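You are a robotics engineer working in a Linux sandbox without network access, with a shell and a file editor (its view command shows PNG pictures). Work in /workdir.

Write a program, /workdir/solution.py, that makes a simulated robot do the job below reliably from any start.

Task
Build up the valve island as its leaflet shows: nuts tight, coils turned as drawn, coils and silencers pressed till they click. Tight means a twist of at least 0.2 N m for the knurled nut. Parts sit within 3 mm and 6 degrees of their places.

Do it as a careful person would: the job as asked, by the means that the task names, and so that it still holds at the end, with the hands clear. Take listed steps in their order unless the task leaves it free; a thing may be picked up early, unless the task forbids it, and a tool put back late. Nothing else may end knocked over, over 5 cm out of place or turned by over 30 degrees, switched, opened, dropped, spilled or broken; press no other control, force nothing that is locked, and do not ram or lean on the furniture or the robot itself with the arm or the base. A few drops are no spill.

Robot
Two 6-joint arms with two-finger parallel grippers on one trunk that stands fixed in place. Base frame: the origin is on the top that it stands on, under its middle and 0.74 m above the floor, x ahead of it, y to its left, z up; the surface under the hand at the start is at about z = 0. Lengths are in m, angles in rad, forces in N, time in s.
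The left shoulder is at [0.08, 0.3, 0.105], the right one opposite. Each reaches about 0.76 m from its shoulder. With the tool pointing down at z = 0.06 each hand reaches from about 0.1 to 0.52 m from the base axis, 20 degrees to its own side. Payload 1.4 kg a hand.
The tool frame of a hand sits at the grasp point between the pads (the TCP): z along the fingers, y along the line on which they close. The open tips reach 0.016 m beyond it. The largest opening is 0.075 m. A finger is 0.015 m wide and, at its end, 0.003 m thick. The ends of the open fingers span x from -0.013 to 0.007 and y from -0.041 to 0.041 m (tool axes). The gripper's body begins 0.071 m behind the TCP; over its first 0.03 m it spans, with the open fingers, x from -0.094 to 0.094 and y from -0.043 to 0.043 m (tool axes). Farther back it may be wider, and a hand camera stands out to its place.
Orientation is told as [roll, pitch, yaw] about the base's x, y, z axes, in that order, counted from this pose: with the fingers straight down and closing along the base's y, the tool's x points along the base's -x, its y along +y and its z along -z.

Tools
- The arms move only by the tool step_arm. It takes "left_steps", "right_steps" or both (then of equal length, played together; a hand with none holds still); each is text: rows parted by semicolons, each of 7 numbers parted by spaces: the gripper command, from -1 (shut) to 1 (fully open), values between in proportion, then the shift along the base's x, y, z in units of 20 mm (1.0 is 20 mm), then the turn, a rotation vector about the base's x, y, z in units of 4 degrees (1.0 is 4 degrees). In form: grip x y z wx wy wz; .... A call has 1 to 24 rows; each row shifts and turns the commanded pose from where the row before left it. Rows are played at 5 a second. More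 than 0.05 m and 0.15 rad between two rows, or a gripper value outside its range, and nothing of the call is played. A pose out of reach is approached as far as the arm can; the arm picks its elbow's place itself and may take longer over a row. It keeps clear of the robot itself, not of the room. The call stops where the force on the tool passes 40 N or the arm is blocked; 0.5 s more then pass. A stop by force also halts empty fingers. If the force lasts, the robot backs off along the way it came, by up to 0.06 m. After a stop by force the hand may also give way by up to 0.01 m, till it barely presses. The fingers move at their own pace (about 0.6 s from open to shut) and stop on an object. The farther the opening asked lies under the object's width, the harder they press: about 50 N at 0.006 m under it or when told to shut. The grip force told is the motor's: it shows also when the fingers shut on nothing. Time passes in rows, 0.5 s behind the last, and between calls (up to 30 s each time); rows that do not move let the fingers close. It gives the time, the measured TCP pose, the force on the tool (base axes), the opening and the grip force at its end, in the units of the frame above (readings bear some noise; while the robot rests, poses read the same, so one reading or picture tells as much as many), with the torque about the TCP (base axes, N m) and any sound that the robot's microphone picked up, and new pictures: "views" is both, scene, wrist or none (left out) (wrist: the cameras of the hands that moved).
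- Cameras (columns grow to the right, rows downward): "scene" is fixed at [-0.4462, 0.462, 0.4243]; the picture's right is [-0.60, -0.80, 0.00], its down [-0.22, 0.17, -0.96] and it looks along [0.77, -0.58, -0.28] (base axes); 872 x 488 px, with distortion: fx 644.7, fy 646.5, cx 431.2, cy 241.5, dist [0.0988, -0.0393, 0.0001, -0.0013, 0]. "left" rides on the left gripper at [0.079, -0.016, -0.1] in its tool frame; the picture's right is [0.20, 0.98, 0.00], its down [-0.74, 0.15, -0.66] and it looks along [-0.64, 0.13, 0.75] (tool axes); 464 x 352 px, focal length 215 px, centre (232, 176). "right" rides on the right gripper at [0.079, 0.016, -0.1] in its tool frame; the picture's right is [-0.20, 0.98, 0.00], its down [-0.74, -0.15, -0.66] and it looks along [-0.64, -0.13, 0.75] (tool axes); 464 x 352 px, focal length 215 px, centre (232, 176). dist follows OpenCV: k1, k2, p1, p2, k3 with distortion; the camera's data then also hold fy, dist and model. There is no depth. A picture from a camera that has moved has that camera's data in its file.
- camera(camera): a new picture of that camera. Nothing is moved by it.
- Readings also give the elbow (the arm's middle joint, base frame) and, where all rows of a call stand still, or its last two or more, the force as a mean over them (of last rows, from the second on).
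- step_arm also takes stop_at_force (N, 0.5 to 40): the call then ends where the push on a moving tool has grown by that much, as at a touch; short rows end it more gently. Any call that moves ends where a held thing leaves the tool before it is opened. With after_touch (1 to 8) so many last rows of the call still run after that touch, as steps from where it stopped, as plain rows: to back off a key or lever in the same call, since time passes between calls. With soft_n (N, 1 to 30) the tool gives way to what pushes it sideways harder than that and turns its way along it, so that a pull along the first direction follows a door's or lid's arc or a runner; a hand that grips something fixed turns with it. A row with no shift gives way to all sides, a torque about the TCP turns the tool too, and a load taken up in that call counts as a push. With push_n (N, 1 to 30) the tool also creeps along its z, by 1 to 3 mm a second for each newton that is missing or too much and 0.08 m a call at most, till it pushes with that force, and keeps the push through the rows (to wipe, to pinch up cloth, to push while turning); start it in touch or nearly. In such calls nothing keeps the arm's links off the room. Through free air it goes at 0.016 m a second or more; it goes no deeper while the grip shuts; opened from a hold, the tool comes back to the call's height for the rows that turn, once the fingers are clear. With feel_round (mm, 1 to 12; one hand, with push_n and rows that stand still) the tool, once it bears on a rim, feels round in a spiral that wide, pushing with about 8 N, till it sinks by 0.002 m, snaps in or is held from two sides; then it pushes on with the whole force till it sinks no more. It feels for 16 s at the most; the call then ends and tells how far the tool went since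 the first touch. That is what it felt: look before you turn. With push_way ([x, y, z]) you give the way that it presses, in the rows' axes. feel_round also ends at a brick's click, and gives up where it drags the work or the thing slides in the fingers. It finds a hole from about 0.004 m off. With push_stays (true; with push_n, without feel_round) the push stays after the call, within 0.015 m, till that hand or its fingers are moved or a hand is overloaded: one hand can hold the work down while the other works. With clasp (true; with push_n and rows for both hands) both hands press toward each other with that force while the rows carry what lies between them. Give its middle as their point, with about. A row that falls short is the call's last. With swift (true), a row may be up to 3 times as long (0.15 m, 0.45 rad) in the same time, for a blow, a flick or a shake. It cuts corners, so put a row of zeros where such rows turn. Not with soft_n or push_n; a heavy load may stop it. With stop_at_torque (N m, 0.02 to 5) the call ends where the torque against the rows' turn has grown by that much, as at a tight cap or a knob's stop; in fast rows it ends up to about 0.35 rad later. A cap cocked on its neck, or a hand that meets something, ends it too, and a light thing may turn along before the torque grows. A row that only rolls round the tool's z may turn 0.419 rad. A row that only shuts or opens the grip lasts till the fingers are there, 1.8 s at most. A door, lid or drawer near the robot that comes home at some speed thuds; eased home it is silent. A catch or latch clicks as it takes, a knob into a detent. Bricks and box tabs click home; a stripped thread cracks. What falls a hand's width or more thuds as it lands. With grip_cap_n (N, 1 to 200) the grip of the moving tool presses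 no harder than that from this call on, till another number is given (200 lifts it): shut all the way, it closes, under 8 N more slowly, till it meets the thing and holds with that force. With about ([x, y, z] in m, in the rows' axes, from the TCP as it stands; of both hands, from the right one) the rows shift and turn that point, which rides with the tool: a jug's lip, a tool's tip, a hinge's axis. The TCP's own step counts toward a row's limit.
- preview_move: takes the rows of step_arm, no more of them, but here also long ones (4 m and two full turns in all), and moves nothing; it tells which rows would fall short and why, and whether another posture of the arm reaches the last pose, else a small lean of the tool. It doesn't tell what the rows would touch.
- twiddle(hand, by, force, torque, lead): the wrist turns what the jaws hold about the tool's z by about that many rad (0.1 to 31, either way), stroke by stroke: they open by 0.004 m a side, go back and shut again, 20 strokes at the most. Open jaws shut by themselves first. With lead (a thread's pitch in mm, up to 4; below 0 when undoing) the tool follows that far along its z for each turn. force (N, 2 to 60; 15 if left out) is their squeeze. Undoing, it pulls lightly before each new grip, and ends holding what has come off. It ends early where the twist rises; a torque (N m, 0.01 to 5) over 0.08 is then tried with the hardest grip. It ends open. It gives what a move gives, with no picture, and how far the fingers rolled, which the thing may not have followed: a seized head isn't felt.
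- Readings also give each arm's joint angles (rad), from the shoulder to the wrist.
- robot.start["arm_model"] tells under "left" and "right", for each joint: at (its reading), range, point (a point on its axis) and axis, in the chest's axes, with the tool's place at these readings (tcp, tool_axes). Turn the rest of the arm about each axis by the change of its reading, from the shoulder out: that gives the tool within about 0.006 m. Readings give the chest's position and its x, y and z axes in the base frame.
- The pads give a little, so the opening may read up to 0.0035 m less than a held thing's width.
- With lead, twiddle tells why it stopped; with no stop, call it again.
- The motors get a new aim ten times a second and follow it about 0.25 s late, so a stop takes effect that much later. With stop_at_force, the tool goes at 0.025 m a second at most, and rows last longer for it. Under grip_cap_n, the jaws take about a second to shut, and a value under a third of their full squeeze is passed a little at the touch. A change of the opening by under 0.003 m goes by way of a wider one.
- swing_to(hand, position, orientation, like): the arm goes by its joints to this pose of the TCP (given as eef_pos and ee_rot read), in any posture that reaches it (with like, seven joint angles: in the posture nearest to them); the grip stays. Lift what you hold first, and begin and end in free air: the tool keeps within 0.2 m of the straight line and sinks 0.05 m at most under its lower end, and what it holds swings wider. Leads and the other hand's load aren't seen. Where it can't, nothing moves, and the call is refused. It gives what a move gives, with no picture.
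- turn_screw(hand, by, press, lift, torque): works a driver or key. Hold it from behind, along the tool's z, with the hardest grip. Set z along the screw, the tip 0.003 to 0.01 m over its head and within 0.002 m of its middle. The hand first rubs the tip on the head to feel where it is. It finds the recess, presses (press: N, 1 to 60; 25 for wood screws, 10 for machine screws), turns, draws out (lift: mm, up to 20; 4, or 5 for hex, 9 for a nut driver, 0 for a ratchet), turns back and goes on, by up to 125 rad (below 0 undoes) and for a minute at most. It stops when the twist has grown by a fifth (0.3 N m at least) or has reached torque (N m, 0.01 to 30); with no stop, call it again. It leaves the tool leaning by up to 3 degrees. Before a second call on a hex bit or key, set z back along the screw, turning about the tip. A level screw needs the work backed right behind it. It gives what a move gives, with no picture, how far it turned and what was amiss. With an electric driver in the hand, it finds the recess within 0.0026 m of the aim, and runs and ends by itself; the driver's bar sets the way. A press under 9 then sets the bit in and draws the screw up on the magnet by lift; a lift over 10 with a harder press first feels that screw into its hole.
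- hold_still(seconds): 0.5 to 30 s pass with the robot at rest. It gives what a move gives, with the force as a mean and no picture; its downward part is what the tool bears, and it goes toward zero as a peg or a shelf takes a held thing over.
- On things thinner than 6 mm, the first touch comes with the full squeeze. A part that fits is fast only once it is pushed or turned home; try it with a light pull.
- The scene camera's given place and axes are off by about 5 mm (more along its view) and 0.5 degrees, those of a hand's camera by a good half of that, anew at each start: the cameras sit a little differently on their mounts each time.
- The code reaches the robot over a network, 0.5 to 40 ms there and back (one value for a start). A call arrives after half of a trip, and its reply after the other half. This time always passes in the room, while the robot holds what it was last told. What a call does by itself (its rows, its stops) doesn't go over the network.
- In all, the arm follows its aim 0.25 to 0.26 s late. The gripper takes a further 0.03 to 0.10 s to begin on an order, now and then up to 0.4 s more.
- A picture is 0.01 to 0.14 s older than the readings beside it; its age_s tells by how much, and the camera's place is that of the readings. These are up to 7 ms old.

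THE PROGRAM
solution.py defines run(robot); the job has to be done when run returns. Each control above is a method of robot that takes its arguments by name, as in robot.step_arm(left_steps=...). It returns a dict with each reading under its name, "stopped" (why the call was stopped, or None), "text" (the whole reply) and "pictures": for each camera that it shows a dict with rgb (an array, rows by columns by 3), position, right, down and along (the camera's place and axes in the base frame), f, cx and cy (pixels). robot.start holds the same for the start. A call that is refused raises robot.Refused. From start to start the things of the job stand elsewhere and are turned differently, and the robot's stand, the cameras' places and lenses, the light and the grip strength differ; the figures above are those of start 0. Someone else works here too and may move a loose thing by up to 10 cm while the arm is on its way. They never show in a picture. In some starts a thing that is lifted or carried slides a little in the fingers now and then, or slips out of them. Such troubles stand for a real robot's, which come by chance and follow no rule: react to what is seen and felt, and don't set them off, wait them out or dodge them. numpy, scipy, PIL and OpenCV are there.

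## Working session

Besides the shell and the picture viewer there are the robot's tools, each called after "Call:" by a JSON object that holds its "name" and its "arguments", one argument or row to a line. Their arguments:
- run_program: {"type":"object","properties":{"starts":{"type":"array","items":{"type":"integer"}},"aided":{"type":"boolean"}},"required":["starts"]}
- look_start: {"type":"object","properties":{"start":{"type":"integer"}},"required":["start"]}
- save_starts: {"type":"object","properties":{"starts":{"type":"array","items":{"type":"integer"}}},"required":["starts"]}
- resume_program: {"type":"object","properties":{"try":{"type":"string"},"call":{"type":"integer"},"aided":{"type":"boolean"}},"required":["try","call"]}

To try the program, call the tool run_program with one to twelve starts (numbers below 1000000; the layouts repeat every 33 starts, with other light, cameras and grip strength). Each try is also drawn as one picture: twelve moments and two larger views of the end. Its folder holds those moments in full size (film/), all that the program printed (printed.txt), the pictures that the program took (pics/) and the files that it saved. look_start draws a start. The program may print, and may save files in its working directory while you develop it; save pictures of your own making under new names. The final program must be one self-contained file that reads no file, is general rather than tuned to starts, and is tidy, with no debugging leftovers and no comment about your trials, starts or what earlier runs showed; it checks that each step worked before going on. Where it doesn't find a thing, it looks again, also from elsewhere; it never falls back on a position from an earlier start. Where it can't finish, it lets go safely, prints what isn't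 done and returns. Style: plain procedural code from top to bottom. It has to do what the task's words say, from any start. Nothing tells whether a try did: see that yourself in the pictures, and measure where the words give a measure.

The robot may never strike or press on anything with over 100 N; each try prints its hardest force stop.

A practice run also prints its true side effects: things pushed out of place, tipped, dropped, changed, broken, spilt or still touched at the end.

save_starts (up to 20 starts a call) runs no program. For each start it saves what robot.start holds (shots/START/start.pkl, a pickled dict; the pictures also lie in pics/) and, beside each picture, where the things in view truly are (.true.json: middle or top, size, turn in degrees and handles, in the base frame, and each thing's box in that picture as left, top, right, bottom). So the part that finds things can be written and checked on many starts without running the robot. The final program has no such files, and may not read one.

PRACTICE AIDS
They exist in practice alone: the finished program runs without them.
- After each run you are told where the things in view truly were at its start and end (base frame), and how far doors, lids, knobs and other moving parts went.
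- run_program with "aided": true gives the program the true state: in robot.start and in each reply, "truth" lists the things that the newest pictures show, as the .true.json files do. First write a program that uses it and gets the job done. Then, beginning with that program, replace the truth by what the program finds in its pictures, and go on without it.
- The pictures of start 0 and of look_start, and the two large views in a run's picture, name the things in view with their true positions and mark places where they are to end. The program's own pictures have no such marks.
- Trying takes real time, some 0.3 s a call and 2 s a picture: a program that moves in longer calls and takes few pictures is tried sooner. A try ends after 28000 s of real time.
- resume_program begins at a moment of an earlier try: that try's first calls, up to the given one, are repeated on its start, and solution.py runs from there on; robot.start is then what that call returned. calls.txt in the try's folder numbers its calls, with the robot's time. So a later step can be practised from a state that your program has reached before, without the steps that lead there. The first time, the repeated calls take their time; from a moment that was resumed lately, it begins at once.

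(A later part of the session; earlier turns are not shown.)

View /tmp/m.png

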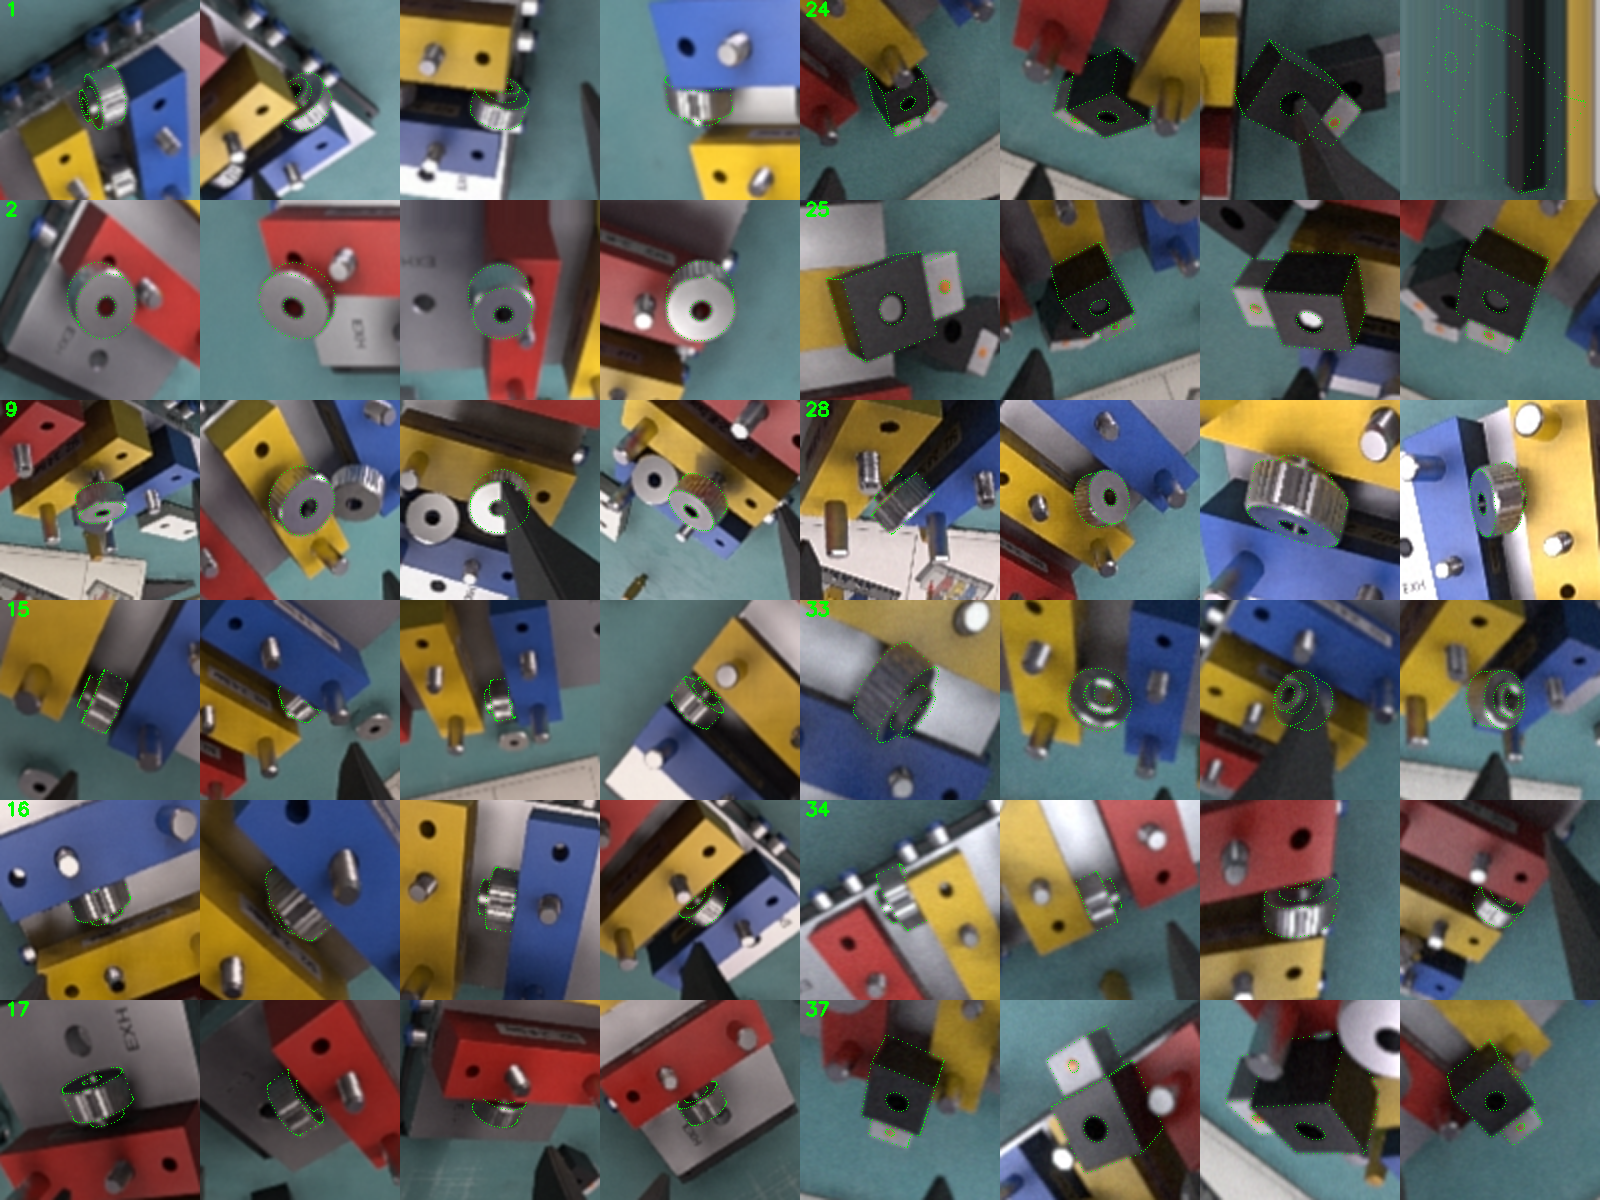

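```bash
cd /workdir; wc -l src/*.py; cat src/50_motion.py
```

```text
  115 src/10_geometry.py
  119 src/20_shapes.py
  166 src/30_fit.py
  165 src/40_calib.py
  266 src/50_motion.py
  153 src/60_look.py
  164 src/65_find.py
   89 src/67_hunt.py
  198 src/70_plan.py
  369 src/80_handle.py
   99 src/90_run.py
 1903 total
# ---------------------------------------------------------------- room to move

def beads(a, b, radius, spacing):
    """Balls in a row from a to b (mm), as rows of x, y, z and radius in m."""
    n = int(norm(np.subtract(b, a)) / spacing) + 2
    return np.c_[np.linspace(a, b, n), np.full(n, radius)] / 1000


def placed(T, balls):
    return np.c_[apply(T, balls[:, :3]), balls[:, 3]]


POLE = np.vstack([beads((0, 0, 0), (0, 0, 25), 52, 25), beads((0, 0, 60), (-5, 0, 85), 40, 25),
                  beads((-10, 0, 110), (-200, 0, 600), 21, 25)])
UPPER_ARM = np.vstack([beads((0, 0, 0), (0, 0, 45), 44, 25), beads((0, 0, 70), (0, 0, 190), 34, 25),
                       beads((0, 0, 215), (0, 0, 264), 46, 25)])
FOREARM = beads((45, 0, 55), (245, 0, 60), 35, 25)
WRIST = beads((45, 0, -30), (50, 0, -74), 38, 50)
FOOT_PLATES = shape(*[box(24, 96, y - 100, y + 100, 0, 3) for y in (-300, 300)])
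FITTINGS = shape(box(-60, -46, -64, 64, -22, -6))
LEAFLET_STAND = shape(box(-9, 120, -220, 220, 0, 320))
LOOSE_TOP = 0.055
CELL = 0.01
GRID = np.stack(np.meshgrid(np.arange(-0.4, 1.0, CELL), np.arange(-1.1, 1.1, CELL), 0.0, indexing="ij"), -1)[:, :, 0]


def on_map(table, P):
    """What a map of the table holds under these points."""
    cells = np.rint((P[..., :2] - GRID[0, 0, :2]) / CELL).astype(int).clip(0, np.array(table.shape) - 1)
    return table[cells[..., 0], cells[..., 1]]


def hand_balls(hand, width):
    """Balls that cover the hand, its camera and its fingers."""
    half, s = max(43, width * 500 + 25) - 4, SIDE[hand]
    rail = [(-3, -half, 66), (92, -half, 66), (92, half, 66), (-3, half, 66)]
    rows = [beads(a, b, 4, 16) for a, b in zip(rail, rail[1:] + rail[:1])]
    rows += [beads((44, 0, 115), (44, 0, 190), 35, 40), beads((-86, -17 * s, 108), (-84, -17 * s, 110), 19, 9),
             beads((-65, -14 * s, 118), (0, 0, 145), 11, 25)]
    for side in (-1, 1):
        y = side * (width * 500 + np.array([1, 2, 6.5, 23, 16]))
        rows += [beads(a, b, 1, 6) for a, b in (
            ((-6, y[1], -15), (11, y[1], -15)), ((-6, y[1], -15), (-6, y[2], 13)), ((-6, y[2], 13), (-6, y[3], 52)),
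            ((11, y[1], -15), (31, y[2], 13)), ((31, y[2], 13), (48, y[4], 34)), ((48, y[4], 34), (72, y[3], 62)),
            ((11, y[0], -13), (72, y[0], 62)))]
    return np.vstack(rows)


def part_balls(kind):
    """Balls along the edges of a part."""
    rows = []
    for P in SHAPES[kind]["solids"]:
        if len(P) == 8:
            rows += [beads(P[i] * 1000, P[i | bit] * 1000, 0, 8) for i in range(8) for bit in (1, 2, 4) if not i & bit]
        else:
            rows.append(np.c_[P[::2], np.zeros(len(P) // 2)])
    return np.vstack(rows)


def arm_balls(hand, frames):
    """Balls that cover the arm's foot and its two long links."""
    foot = beads((60, 300 * SIDE[hand], 0), (60, 300 * SIDE[hand], 60), 38, 30)
    return foot, np.vstack([placed(frames[1], UPPER_ARM), placed(frames[2], FOREARM)])


def whole_arm(hand, q=None):
    frames = links(ARMS[hand]["base"], joints(hand) if q is None else q)
    return np.vstack([*arm_balls(hand, frames), placed(frames[3], WRIST), placed(frames[6], hand_balls(hand, OPEN))])


def things(but=()):
    """What stands on the table, as pairs of pose and model."""
    out = [(part["pose"], SHAPES[part["kind"]]) for part in WORLD["parts"]
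           if part["state"] in ("loose", "placed") and not any(part is other for other in but)]
    out += [(np.eye(4), FOOT_PLATES), (WORLD["manifold"], SHAPES["manifold"]), (WORLD["manifold"], FITTINGS),
            (WORLD["leaflet"], LEAFLET_STAND)]
    return [(T, model) for T, model in out if T is not None]


def room(hand, width=None, but=(), floor=LOOSE_TOP, other=None):
    """Gathers what clearance() needs: the moving balls and all that they must keep off."""
    arm, held = ARMS[hand], ARMS[hand]["held"]
    tool = hand_balls(hand, max(arm["width"], arm["grip"]) if width is None else width)
    if held:
        tool = np.vstack([tool, placed(held["in_hand"], part_balls(held["kind"]))])
    boxes = [(inv(T), P.min(0), P.max(0)) for T, model in things(but) for P in model["solids"]]
    into, low, high = (np.array(column) for column in zip(*boxes))
    return {"hand": hand, "tool": tool, "opening": width, "floor": floor,
            "fixed": np.vstack([POLE + (0, 0, 0, 0.004), whole_arm(OTHER[hand], other) + (0, 0, 0, 0.022)]),
            "turn": into[:, :3, :3].transpose(0, 2, 1),
            "offset": (into[:, :3, 3] - (low + high) / 2)[:, None], "half": (high - low)[:, None] / 2}


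def ball_gap(A, B):
    return (cdist(A[:, :3], B[:, :3]) - A[:, 3:] - B[:, 3]).min()


def clearance(space, q):
    """The least distance of the arm at these joint angles from anything else."""
    frames = links(ARMS[space["hand"]]["base"], q)
    tool = np.vstack([placed(frames[6], space["tool"]), placed(frames[3], WRIST)])
    foot, arm = arm_balls(space["hand"], frames)
    balls = np.vstack([tool, arm[5:]])
    beyond = np.abs(balls[:, :3] @ space["turn"] + space["offset"]) - space["half"]
    gaps = norm(beyond.clip(0)) + beyond.max(2).clip(None, 0) - balls[:, 3]
    wrist_ahead = apply(inv(frames[0]), frames[4][:3, 3])[0] - 0.06
    return min(gaps.min(), ball_gap(balls, space["fixed"]), ball_gap(tool, np.vstack([foot, arm[:-4]])), wrist_ahead,
               (tool[:, 2] - tool[:, 3]).min() - space["floor"], (on_map(WORLD["open"], balls) - balls[:, 3]).min())


def between(a, b, step):
    """Joint angles on the way from a to b, with the wrist's joints allowed longer steps."""
    return np.linspace(a, b, int(norm((b - a) * (1, 1, 1, 0.7, 0.6, 0.5)) / step) + 2)[1:]


def route(space, start, goal, margin):
    """Joint angles through which the arm gets from start to goal with room to spare, or None."""
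    ends = [(q, clearance(space, q)) for q in (start, goal)]

    def free(q):
        return clearance(space, q) > min([margin] + [gap - 0.002 + 0.03 * norm(q - end) for end, gap in ends])

    def open_way(a, b):
        way = between(a, b, 0.035)
        return all(free(q) for q in way[2::5]) and all(free(q) for q in way)

    if open_way(start, goal):
        return [goal]
    chance = np.random.default_rng(0)
    trees = [[(start, [])], [(goal, [goal])]]
    for attempt in range(300):
        share = (0.5, 0.0, 1.0)[attempt % 3] if attempt < 12 else chance.uniform()
        q = start + share * (goal - start)
        lift = 0.08 * (attempt // 3 + 1) if attempt < 12 else chance.uniform(0, 0.4)
        q = q + lift * np.array([0, -0.6, -0.4, 0.6, 0, 0]) + chance.normal(0, 0.3 * (attempt >= 12), 6)
        q = q.clip(JOINT_LOW + 0.12, JOINT_HIGH - 0.12)
        if not free(q) or tilt_of(forward(BASES["left"], q)) > 1.0:
            continue
        ways = [next((way for node, way in sorted(tree, key=lambda n: norm(n[0] - q))[:3] if open_way(node, q)), None)
                for tree in trees]
        if None not in ways:
            return ways[0] + [q] + ways[1][::-1]
        for tree, way in zip(trees, ways):
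            if way is not None:
                tree.append((q, way + [q]))
    return None


# ---------------------------------------------------------------- moving

def rows(hand, path, opening):
    """The steps along a path, rounded as the robot takes them, and the pose that they lead to."""
    at, steps = path[0], []
    for T in path[1:]:
        step = np.round((T - at)[:3, 3] / 0.02, 2)
        turn = np.round(Rotation.from_matrix(T[:3, :3] @ at[:3, :3].T).as_rotvec(degrees=True) / 4, 2)
        at = frame(Rotation.from_rotvec(4 * turn, degrees=True).as_matrix() @ at[:3, :3], at[:3, 3] + 0.02 * step)
        steps.append(" ".join("%.2f" % v for v in (2 * opening / OPEN - 1, *step, *turn)))
    return {hand + "_steps": "; ".join(steps)}, at


def play(hand, aims, **options):
    """Sends the hand through these poses (as the motors read them); tells whether it ran to their end."""
    arm, path = ARMS[hand], [ARMS[hand]["aim"]]
    for aim in aims:
        last, d = path[-1], delta(path[-1], aim)
        n = int(max(norm(d[:3]) / 0.045, norm(d[3:]) / 0.145)) + 1
        path += [moved(last, d * k / n) for k in range(1, n)] + [aim]
    for first in range(1, len(path), 24):
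        steps, end = rows(hand, [arm["aim"]] + path[first:first + 24], arm["grip"])
        reply = note(WORLD["robot"].step_arm(**steps, **options))
        arm["aim"] = end
        WORLD["heard"] += str(reply.get("heard") or "")
        log('play', hand, len(path[first:first + 24]), options, 'lag', mm(delta(arm['aim'], arm['read'])), 'F', arm['force'], 'T', arm['torque'], 'w', arm['width'], reply[hand + '_grasp_force'])  # DEV
        lag = norm(delta(arm["aim"], arm["read"]) * (1, 1, 1, 0.1, 0.1, 0.1))
        if reply["stopped"] or "out of reach" in reply["text"] or lag > 0.03:
            arm["aim"] = arm["read"]
            if reply["stopped"] or lag > 0.008:
                return False
    return True


def as_read(hand, T):
    """The pose that the motors read when the hand truly is at T."""
    q = inverse(ARMS[hand]["base"], T)
    if np.isnan(q).any():
        return T @ inv(hand_pose(hand)) @ ARMS[hand]["read"]
    return forward(BASES[hand], q - ARMS[hand]["offsets"])


def leeway(hand, T):
    """How far the joints stay from their limits at one or many poses; below zero out of reach."""
    q = inverse(ARMS[hand]["base"], T)
    both = np.stack([q, q - ARMS[hand]["offsets"]])
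    return np.nan_to_num(np.minimum(both - JOINT_LOW, JOINT_HIGH - both).min(axis=(0, -1)), nan=-1.0)


def posture(hand, T):
    return inverse(ARMS[hand]["base"], T)


def glide(hand, T, stride=0.02, **options):
    """Moves the hand straight to T."""
    start, goal = ARMS[hand]["aim"], as_read(hand, T)
    d = delta(start, goal)
    n = int(max(norm(d[:3]) / stride, norm(d[3:]) / 0.12)) + 1
    return play(hand, [moved(start, d * (k + 1) / n) for k in range(n)], **options)


def come_to_rest(hand):
    """In free air the hand rests about where it is told to; this corrects the record of that after a push."""
    arm = ARMS[hand]
    arm["aim"] = moved(arm["aim"], 0.6 * delta(arm["aim"], arm["read"]))


def berth(hand, poses, opening):
    """The robot keeps well off its own body. Asks it how much room it has to spare at these poses."""
    arm = ARMS[hand]
    park(OTHER[hand])
    if abs(arm["grip"] - opening) > 0.001 and not arm["held"]:
        grip(hand, opening)
    way = np.linspace(joints(hand), posture(hand, poses[0]), 4)[1:-1] - arm["offsets"]
    beside = [shift(x, y) @ poses[-1] for by in (0.004, 0.009) for x, y in ((by, 0), (0, by), (-by, 0), (0, -by))]
    path = [arm["aim"]] + [forward(BASES[hand], q) for q in way] + [as_read(hand, T) for T in [*poses, *beside]]
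    text = WORLD["robot"].preview_move(**rows(hand, path, opening)[0])["text"]
    short = re.search(r"fall short: row ([\d, ]*\d).*robot's body", text)
    spare = [1.0] * len(way) + [-1.0] * len(poses) + [0.0042] * 4 + [0.0065] * 4
    return min(spare[int(row) - 1] for row in short.group(1).split(",")) if short else 1.0


def travel(hand, goal, margin=0.02):
    """Takes the arm to these joint angles round all that is in the way; tells whether it got there."""
    arm = ARMS[hand]
    for _ in range(2):
        space, start = room(hand), joints(hand)
        stops = route(space, start, goal, margin) or route(space, start, goal, margin / 3)
        if stops is None:
            log('NO ROUTE', hand, start, goal)  # DEV
            return False
        way = np.vstack([between(a, b, 0.06) for a, b in zip([start] + stops, stops)])
        if play(hand, [forward(BASES[hand], q - arm["offsets"]) for q in way]):
            come_to_rest(hand)
            return True
        if arm["held"] and arm["width"] < 0.003:
            break
        margin += 0.02
    return False


def park(hand):
    return np.abs(joints(hand) - ARMS[hand]["parked"]).max() < 0.12 or travel(hand, ARMS[hand]["parked"])


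def choose_parking(hand):
    """From now on the arm waits swung outward, as far as there is room for that."""
    space = room(hand)
    postures = [DRAWN_BACK + (SIDE[hand] * turn, 0, 0, 0, 0, 0) for turn in (0.2, 0.4, 0.6, 0.8)]
    for q in itertools.takewhile(lambda q: clearance(space, q) > 0.04, postures):
        ARMS[hand]["parked"] = q


def grip(hand, width, **options):
    ARMS[hand]["grip"] = min(max(width, 0.0), OPEN)
    return play(hand, [ARMS[hand]["aim"]], **options)
```

```bash
cd /workdir; cat src/70_plan.py src/90_run.py
```

```text
# ---------------------------------------------------------------- choosing grasps

PINCH = shift(-0.002, 0, 0.008)
MOST_LEAN = np.radians(61)
TOLL = {"valve": 2.0, "nut": 2.0, "coil": 2.0, "silencer": 4.0}
MOST_TIP = {"valve": 0.4, "nut": 0.27, "coil": 0.4, "silencer": 0.01}
ENTRY = {"valve": 0.040, "nut": 0.012, "coil": 0.0235, "silencer": 0.011}


def grasps(centre, width, turns, cost=0.0, gape=18, leans=np.arange(-180, 180, 7.5)):
    """Poses of the hand that pinch a part at this point (mm), along the y axes of the turns."""
    return [{"pose": frame(R @ ry(lean), np.array(centre) / 1000) @ PINCH, "width": width / 1000,
             "opening": (width + gape) / 1000, "cost": cost} for R in turns for lean in np.radians(leans)]


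def spares_part(kind, grasp):
    """Whether the hand, as it closes, meets the part with nothing but its pads."""
    balls = placed(grasp["pose"], np.vstack([hand_balls(hand, width) for hand in SIDE
                                             for width in (grasp["width"] + 0.01, grasp["opening"])]))
    return all(((balls[:, :3] @ E[:, :3].T + E[:, 3]).max(1) - balls[:, 3]).min() > 0.003
               for E in SHAPES[kind]["planes"])


ACROSS, ALONG, UPRIGHT = [np.eye(3), rz(np.pi)], [rz(QUARTER), rz(-QUARTER)], [rx(QUARTER), rx(-QUARTER)]
ALL_ROUND = [rz(a) for a in np.radians(np.arange(0, 360, 30))]
GRASPS = {kind: [grasp for grasp in options if spares_part(kind, grasp)] for kind, options in {
    "valve": [*grasps((-10, 0, 16), 28, ACROSS), *grasps((14, 0, 16), 28, ACROSS, 0.5, 12),
              *grasps((2, 0, 14), 27.7, UPRIGHT), *grasps((28, 0, 42.5), 9.8, ALONG, 1.5),
              *grasps((28, 0, 42.5), 9.8, ALL_ROUND, 2.0, 18, (-45, -20, -5))],
    "nut": [*grasps((0, 0, 11.5), 26, ACROSS[:1]), *grasps((0, 0, 14), 26, ACROSS[:1], 0.5, 10),
            *grasps((0, 0, 7), 26, ACROSS[:1], 0.2), *grasps((0, 0, 3), 26, ACROSS[:1], 0.4),
            *grasps((0, 0, 8), 15.8, UPRIGHT, 0.4)],
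    "coil": [*grasps((0, 0, 16), 27.8, ACROSS), *grasps((0, 0, 13), 27.8, ACROSS, 0.4, 12),
             *grasps((8, 0, 13), 45.7, ALONG, 0.7), *grasps((0, 0, 13), 25.8, UPRIGHT, 0.4)],
    "silencer": [*grasps((0, 0, 29), 16, ACROSS[:1]),
                 *[grasp for x in (-5, 5) for grasp in grasps((x, 0, 30), 16, ACROSS[:1], 0.6, 12, range(-125, 130, 5))]],
}.items()}


def heights(kind, pose):
    """How far a part at this pose must be lifted straight up, and how far before it is carried off."""
    return (ENTRY[kind] + 0.008, ENTRY[kind] + 0.028) if on_island(pose) else (0.025, 0.065)


def on_island(pose):
    return np.all(np.abs(apply(inv(WORLD["manifold"]), pose[:3, 3])[:2]) < (0.048, 0.114))


def above(hand, T, height):
    """A pose about this high over T: farther out by the arm's foot, drawn in or leaning more where it can't reach."""
    inward = (BASES[hand] - T[:3, 3])[:2]
    steps = (0, 0.015, 0.03, 0.045, 0.06) if norm(inward) > 0.25 else [min(0.0, norm(inward) - 0.14)]
    poses = [shift(*(by * inward / norm(inward)), height) @ T for by in steps]
    eased = forward(ARMS[hand]["base"], posture(hand, poses[0]).clip(JOINT_LOW + 0.11, JOINT_HIGH - 0.11))
    return next((pose for pose in poses if leeway(hand, pose) > 0.025), eased)


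def elbow_room(space, T, near, hover):
    """The least clearance of the arm on its way down to T; below zero also where the arm would not go there."""
    hand = space["hand"]
    poses = np.array([above(hand, T, hover), shift(z=near) @ T, shift(z=near / 2) @ T, T])
    if leeway(hand, poses).min() < 0.005:
        return -1.0
    gap = min(clearance(space, q) for q in posture(hand, poses))
    by_the_body = T[0, 3] < 0.21 and abs(T[1, 3]) < 0.52
    return min(gap, berth(hand, poses, space["opening"])) if gap > 0.004 and by_the_body else gap


def grasp_room(hand, part, grasp):
    return room(hand, grasp["opening"], [part], -0.02, ARMS[OTHER[hand]]["parked"])


def spins(kind):
    """The turns about its own axis that leave a part the same."""
    return np.array([frame(rz(a)) for a in np.radians(np.arange(0, 360 if kind in ROUND else 1, 10))])


def grasp_costs(kind, poses, lift):
    """How awkward each grasp is for a part at each pose, by pose, hand, grasp and spin."""
    spun, balls = poses[:, None] @ spins(kind), hand_balls("left", 0.03)
    balls[:, 3] += 0.004 * (balls[:, 2] > 0.04)
    costs = np.full((len(poses), 2, len(GRASPS[kind]), spun.shape[1]), np.inf, np.float32)
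    for g, grasp in enumerate(GRASPS[kind]):
        up = spun[:, :, 2] @ grasp["pose"]
        fits = (up[..., 2] > np.cos(MOST_LEAN)) & (np.abs(up[..., 1]) < 0.14)
        fits[fits] = (up[fits][:, ::2] @ balls[:, ::2].T - balls[:, 3]).min(1) + up[fits][:, 3] > 0.0005
        for h, hand in enumerate(SIDE if fits.any() else ()):
            T = spun[fits] @ grasp["pose"]
            spare = np.minimum(leeway(hand, T), leeway(hand, shift(z=lift) @ T))
            cost = grasp["cost"] + 5 * (1 - T[:, 2, 2]) + 0.03 / spare.clip(0.01)
            costs[:, h, g][fits] = np.where(spare > 0.02, cost, np.inf)
    return costs


def can_pick(part):
    kind, hands = part["kind"], list(SIDE)
    near, hover = heights(kind, part["pose"])
    costs = grasp_costs(kind, part["pose"][None], near)[0]
    return any(elbow_room(grasp_room(hands[h], part, GRASPS[kind][g]),
                          part["pose"] @ spins(kind)[s] @ GRASPS[kind][g]["pose"], near, hover) > 0.008
               for h, g, s in np.argwhere(costs < 1.5))


def stopovers(part):
    """Poses on free table at which the part could be set down, to be gripped anew."""
    free = WORLD["bare"] & ~footprint(WORLD["manifold"], SHAPES["manifold"]["solids"][:1], 0.03)
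    for T, model in things([part]):
        free &= ~footprint(T, model["solids"], CELL)
    gap = cv2.distanceTransform(free.astype(np.uint8), cv2.DIST_L2, 5) * CELL
    places = GRID[(gap > (0.055 if part["kind"] == "valve" else 0.035)) & (GRID[..., 0] > 0.1)
                  & (norm(GRID - (0.06, 0, 0)) < 0.52)]
    if not len(places):
        return []
    chance, rests = WORLD["chance"], RESTS[part["kind"]][:1 if tilt_of(part["pose"]) < 0.3 else None]
    rests = [lying for lying in rests if apply(lying, middle(part["kind"]))[2] < 0.03]
    return [frame(rz(chance.uniform(-np.pi, np.pi)), place) @ rests[k % len(rests)]
            for k, place in enumerate(chance.choice(places, 400 if part["kind"] in ROUND else 1500))]


def tipping_costs(kind):
    """A part may be let go a little aslant and tip onto its face. What it costs to so end one grasp as another."""
    pinches = np.array([grasp["pose"] @ inv(PINCH) for grasp in GRASPS[kind]])
    apart = norm(np.moveaxis(pinches[:, None] - pinches, -2, -1))
    allowed = (apart[..., 1] + apart[..., 3] < 1e-6) & (apart[..., 2] < MOST_TIP[kind])
    return np.where(np.kron(np.eye(2), allowed), np.tile(0.5 * apart[..., 2] + 4 * apart[..., 2] ** 2, (2, 2)), np.inf)


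def cheapest_chain(costs, tipping, goals, toll):
    """The cheapest way from pose 0 to a goal, given the costs by pose and grasp. Pose 1 is the seat.

    Each move is told as the pose and grasp with which it begins and those with which it ends.
    """
    to_go, choices, every = np.where(goals, 0, np.inf).astype(np.float32), [], np.arange(costs.shape[1])
    for _ in range(4):
        onward = costs + to_go[:, None]
        at_seat, onward[1] = onward[1].copy(), np.inf
        on_table = tipping + onward.min(0)
        seated, release = at_seat <= on_table.min(1), on_table.argmin(1)
        total = costs + np.minimum(at_seat, on_table.min(1)) + toll
        choices.append((total.argmin(1), np.where(seated, 1, onward.argmin(0)[release]), np.where(seated, every, release)))
        to_go = np.minimum(to_go, total.min(1))
    chain, at = [], 0
    for grasp_at, goal_of, release_of in reversed(choices):
        if not goals[at]:
            g = grasp_at[at]
            chain.append(((at, g), (goal_of[g], release_of[g])))
            at = goal_of[g]
    return to_go[0], chain


def cramp(part, pose, hand, grasp, at_seat):
    """What it costs that the hand has little room for this grasp, or has failed with one like it."""
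    T = pose @ grasp["pose"]
    gap = elbow_room(grasp_room(hand, part, grasp), T, *heights(part["kind"], pose)) + 0.008 * at_seat
    failures = sum(h == hand and norm(delta(T, F) * (20, 20, 20, 1, 1, 1)) < 0.4 for h, F in WORLD["failed"])
    return failures + max(0.0, 0.006 / (gap - 0.002) - 0.6) if gap > 0.004 + 0.006 * at_seat else np.inf


def plan(part, seat, between_poses=()):
    """The first move of the best way to bring a part to its seat, by way of these poses if need be; else None.

    With no seat, it is the best move to any of these poses.
    """
    kind, turns = part["kind"], spins(part["kind"])
    poses = np.array([part["pose"], WORLD["manifold"] @ (np.eye(4) if seat is None else seat), *between_poses])
    goals = np.arange(len(poses)) > 1 if seat is None else np.arange(len(poses)) == 1
    costs = grasp_costs(kind, poses, heights(kind, poses[0])[0])
    costs[1] = 2 * grasp_costs(kind, poses[1:2], heights(kind, poses[1])[0])[0]
    costs = costs.reshape(len(poses), -1, len(turns))
    useful = np.isfinite(costs).any(axis=(0, 2))
    options = list(itertools.compress(itertools.product(SIDE, GRASPS[kind]), useful))
    costs, tipping, checked = costs[:, useful], tipping_costs(kind)[np.ix_(useful, useful)].astype(np.float32), set()
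    least = costs.min(2)
    for _ in range(2000 if options else 0):
        total, chain = cheapest_chain(least, tipping, goals, TOLL[kind])
        if not np.isfinite(total):
            break
        ends = [(p, g, costs[p, g].argmin()) for move in chain for p, g in move]
        if checked.issuperset(ends):
            (_, g, s), (p, release, t) = ends[:2]
            (hand, grasp), goal = options[g], poses[p] @ turns[t]
            return {"part": part, "hand": hand, "grasp": grasp, "start": poses[0] @ turns[s], "rest": goal,
                    "goal": goal @ options[release][1]["pose"] @ inv(grasp["pose"]), "last": p == 1, "cost": total}
        for p, g, s in set(ends) - checked:
            costs[p, g, s] += cramp(part, poses[p] @ turns[s], *options[g], at_seat=p == 1)
            least[p, g] = costs[p, g].min()
        checked.update(ends)
    return None


def next_move(parts, seat):
    """The move to begin with, for whichever of these parts gets to the seat most easily."""
    moves = list(filter(None, (plan(part, seat) for part in parts)))
    if all(move["cost"] > 2 * TOLL[move["part"]["kind"]] + 0.6 for move in moves):
        moves += filter(None, (plan(part, seat, stopovers(part)) for part in parts))
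    return min(moves, key=lambda move: move["cost"], default=None)


# ---------------------------------------------------------------- the job

def leaflet_steps():
    """What goes where on the manifold, in the leaflet's order."""
    steps = [("valve", colour, (0, y, 0), colour + " valve") for colour, y in STATIONS.items()]
    steps += [("nut", "grey", (-14, y, 28), "nut of the %s valve" % colour) for colour, y in STATIONS.items()]
    steps += [("coil", "grey", (28, y, 28), "coil of the %s valve" % colour) for colour, y in STATIONS.items()]
    steps += [("silencer", "yellow", (0, 94 * side, -11), hand + " silencer") for hand, side in SIDE.items()]
    return [{"kind": kind, "colour": colour, "seat": shift(*np.array(at) / 1000), "name": name}
            for kind, colour, at, name in steps]


def move_aside(part):
    """Sets a loose part down on free table."""
    for _ in range(4):
        move = (part["state"] == "loose" or search(part)) and plan(part, None, stopovers(part))
        if not move or carry_out(move):
            break


def make_way(steps):
    """Moves aside the parts that could no longer be picked up once the earlier ones are on the manifold."""
    real = WORLD["parts"]
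    for part in [part for part in real if part["state"] == "loose" and part["kind"] in ("nut", "coil", "silencer")]:
        earlier = itertools.takewhile(lambda step: step["kind"] != part["kind"], steps)
        WORLD["parts"] = real + [dict(step, state="placed", pose=WORLD["manifold"] @ step["seat"]) for step in earlier]
        shut_in = norm(place_of(part) - WORLD["manifold"][:3, 3]) < 0.15 and not can_pick(part)
        WORLD["parts"] = real
        if shut_in:
            move_aside(part)


def carry_out(move, seat=None):
    """Picks the part up and sets it down or on its seat. What fails is noted, so that it is next tried otherwise."""
    hand, part, grasp = move["hand"], move["part"], move["grasp"]
    log('MOVE', part['kind'], hand, 'cost', move['cost'], 'last', move['last'], 'from', place_of(part) * 1e3, 'to', move['goal'][:3, 3] * 1e3, 'w', grasp['opening'], 'lean', np.degrees(np.arcsin(-(move['start'] @ grasp['pose'])[2, 0]))); snap()  # DEV
    part["pose"] = move["start"]
    if not pick(hand, part, grasp):
        WORLD["failed"].append((hand, move["start"] @ grasp["pose"]))
        log('  PICK FAILED')  # DEV
        return False
    if put_on(hand, move["goal"], seat) if move["last"] else set_down(hand, move["goal"], move["rest"]):
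        return True
    log('  PUT FAILED')  # DEV
    if ARMS[hand]["held"]:
        WORLD["failed"].append((hand, move["goal"] @ grasp["pose"]))
        set_down(hand, move["start"], move["start"])
    return False


def finish(hand, part):
    """Tightens a part that was just put on, if it is a nut, and checks by eye that it sits as drawn."""
    if part["kind"] == "nut":
        done = any(tighten(part) for _ in range(3))
    else:
        part["off"] = off_seat(look(hand), part)
        done = sits(part["off"])
    log('  CHECK', done)  # DEV
    if not done and part["off"] is None:
        part["state"] = "lost"
    elif not done:
        part.update(state="loose", pose=moved(part["pose"], part["off"]))
    return done


def install(step):
    """Brings a part of the step's sort onto its seat; tells whether it sits there."""
    for _ in range(14):
        parts = [part for part in WORLD["parts"] if alike(part, step) and part["state"] != "placed"]
        for part in parts:
            if part["state"] == "lost":
                search(part)
        move = next_move([part for part in parts if part["state"] == "loose"], step["seat"])
        if move is None:
            log('NOTE no move', step['name'], [(p['state'], p['pose'] is not None and place_of(p) * 1e3) for p in parts])  # DEV
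            return False
        if carry_out(move, step["seat"]) and move["last"] and finish(move["hand"], move["part"]):
            return True
    return False


def run(robot):
    begin(robot)
    steps = leaflet_steps()
    WORLD["parts"] = [{"kind": step["kind"], "colour": step["colour"], "state": "lost", "pose": None}
                      for step in steps + [{"kind": "stand", "colour": "grey"}]]
    survey()
    find_leaflet()
    map_table()
    for fallen in (False, True):
        take_stock(WORLD["views"], fallen)
    for hand in SIDE:
        choose_parking(hand)
    make_way(steps)
    while steps and install(steps[0]):
        steps.pop(0)
    for hand in SIDE:
        park(hand)
    print("Not done: " + ", ".join(step["name"] for step in steps) if steps else "The valve island is built.")
```

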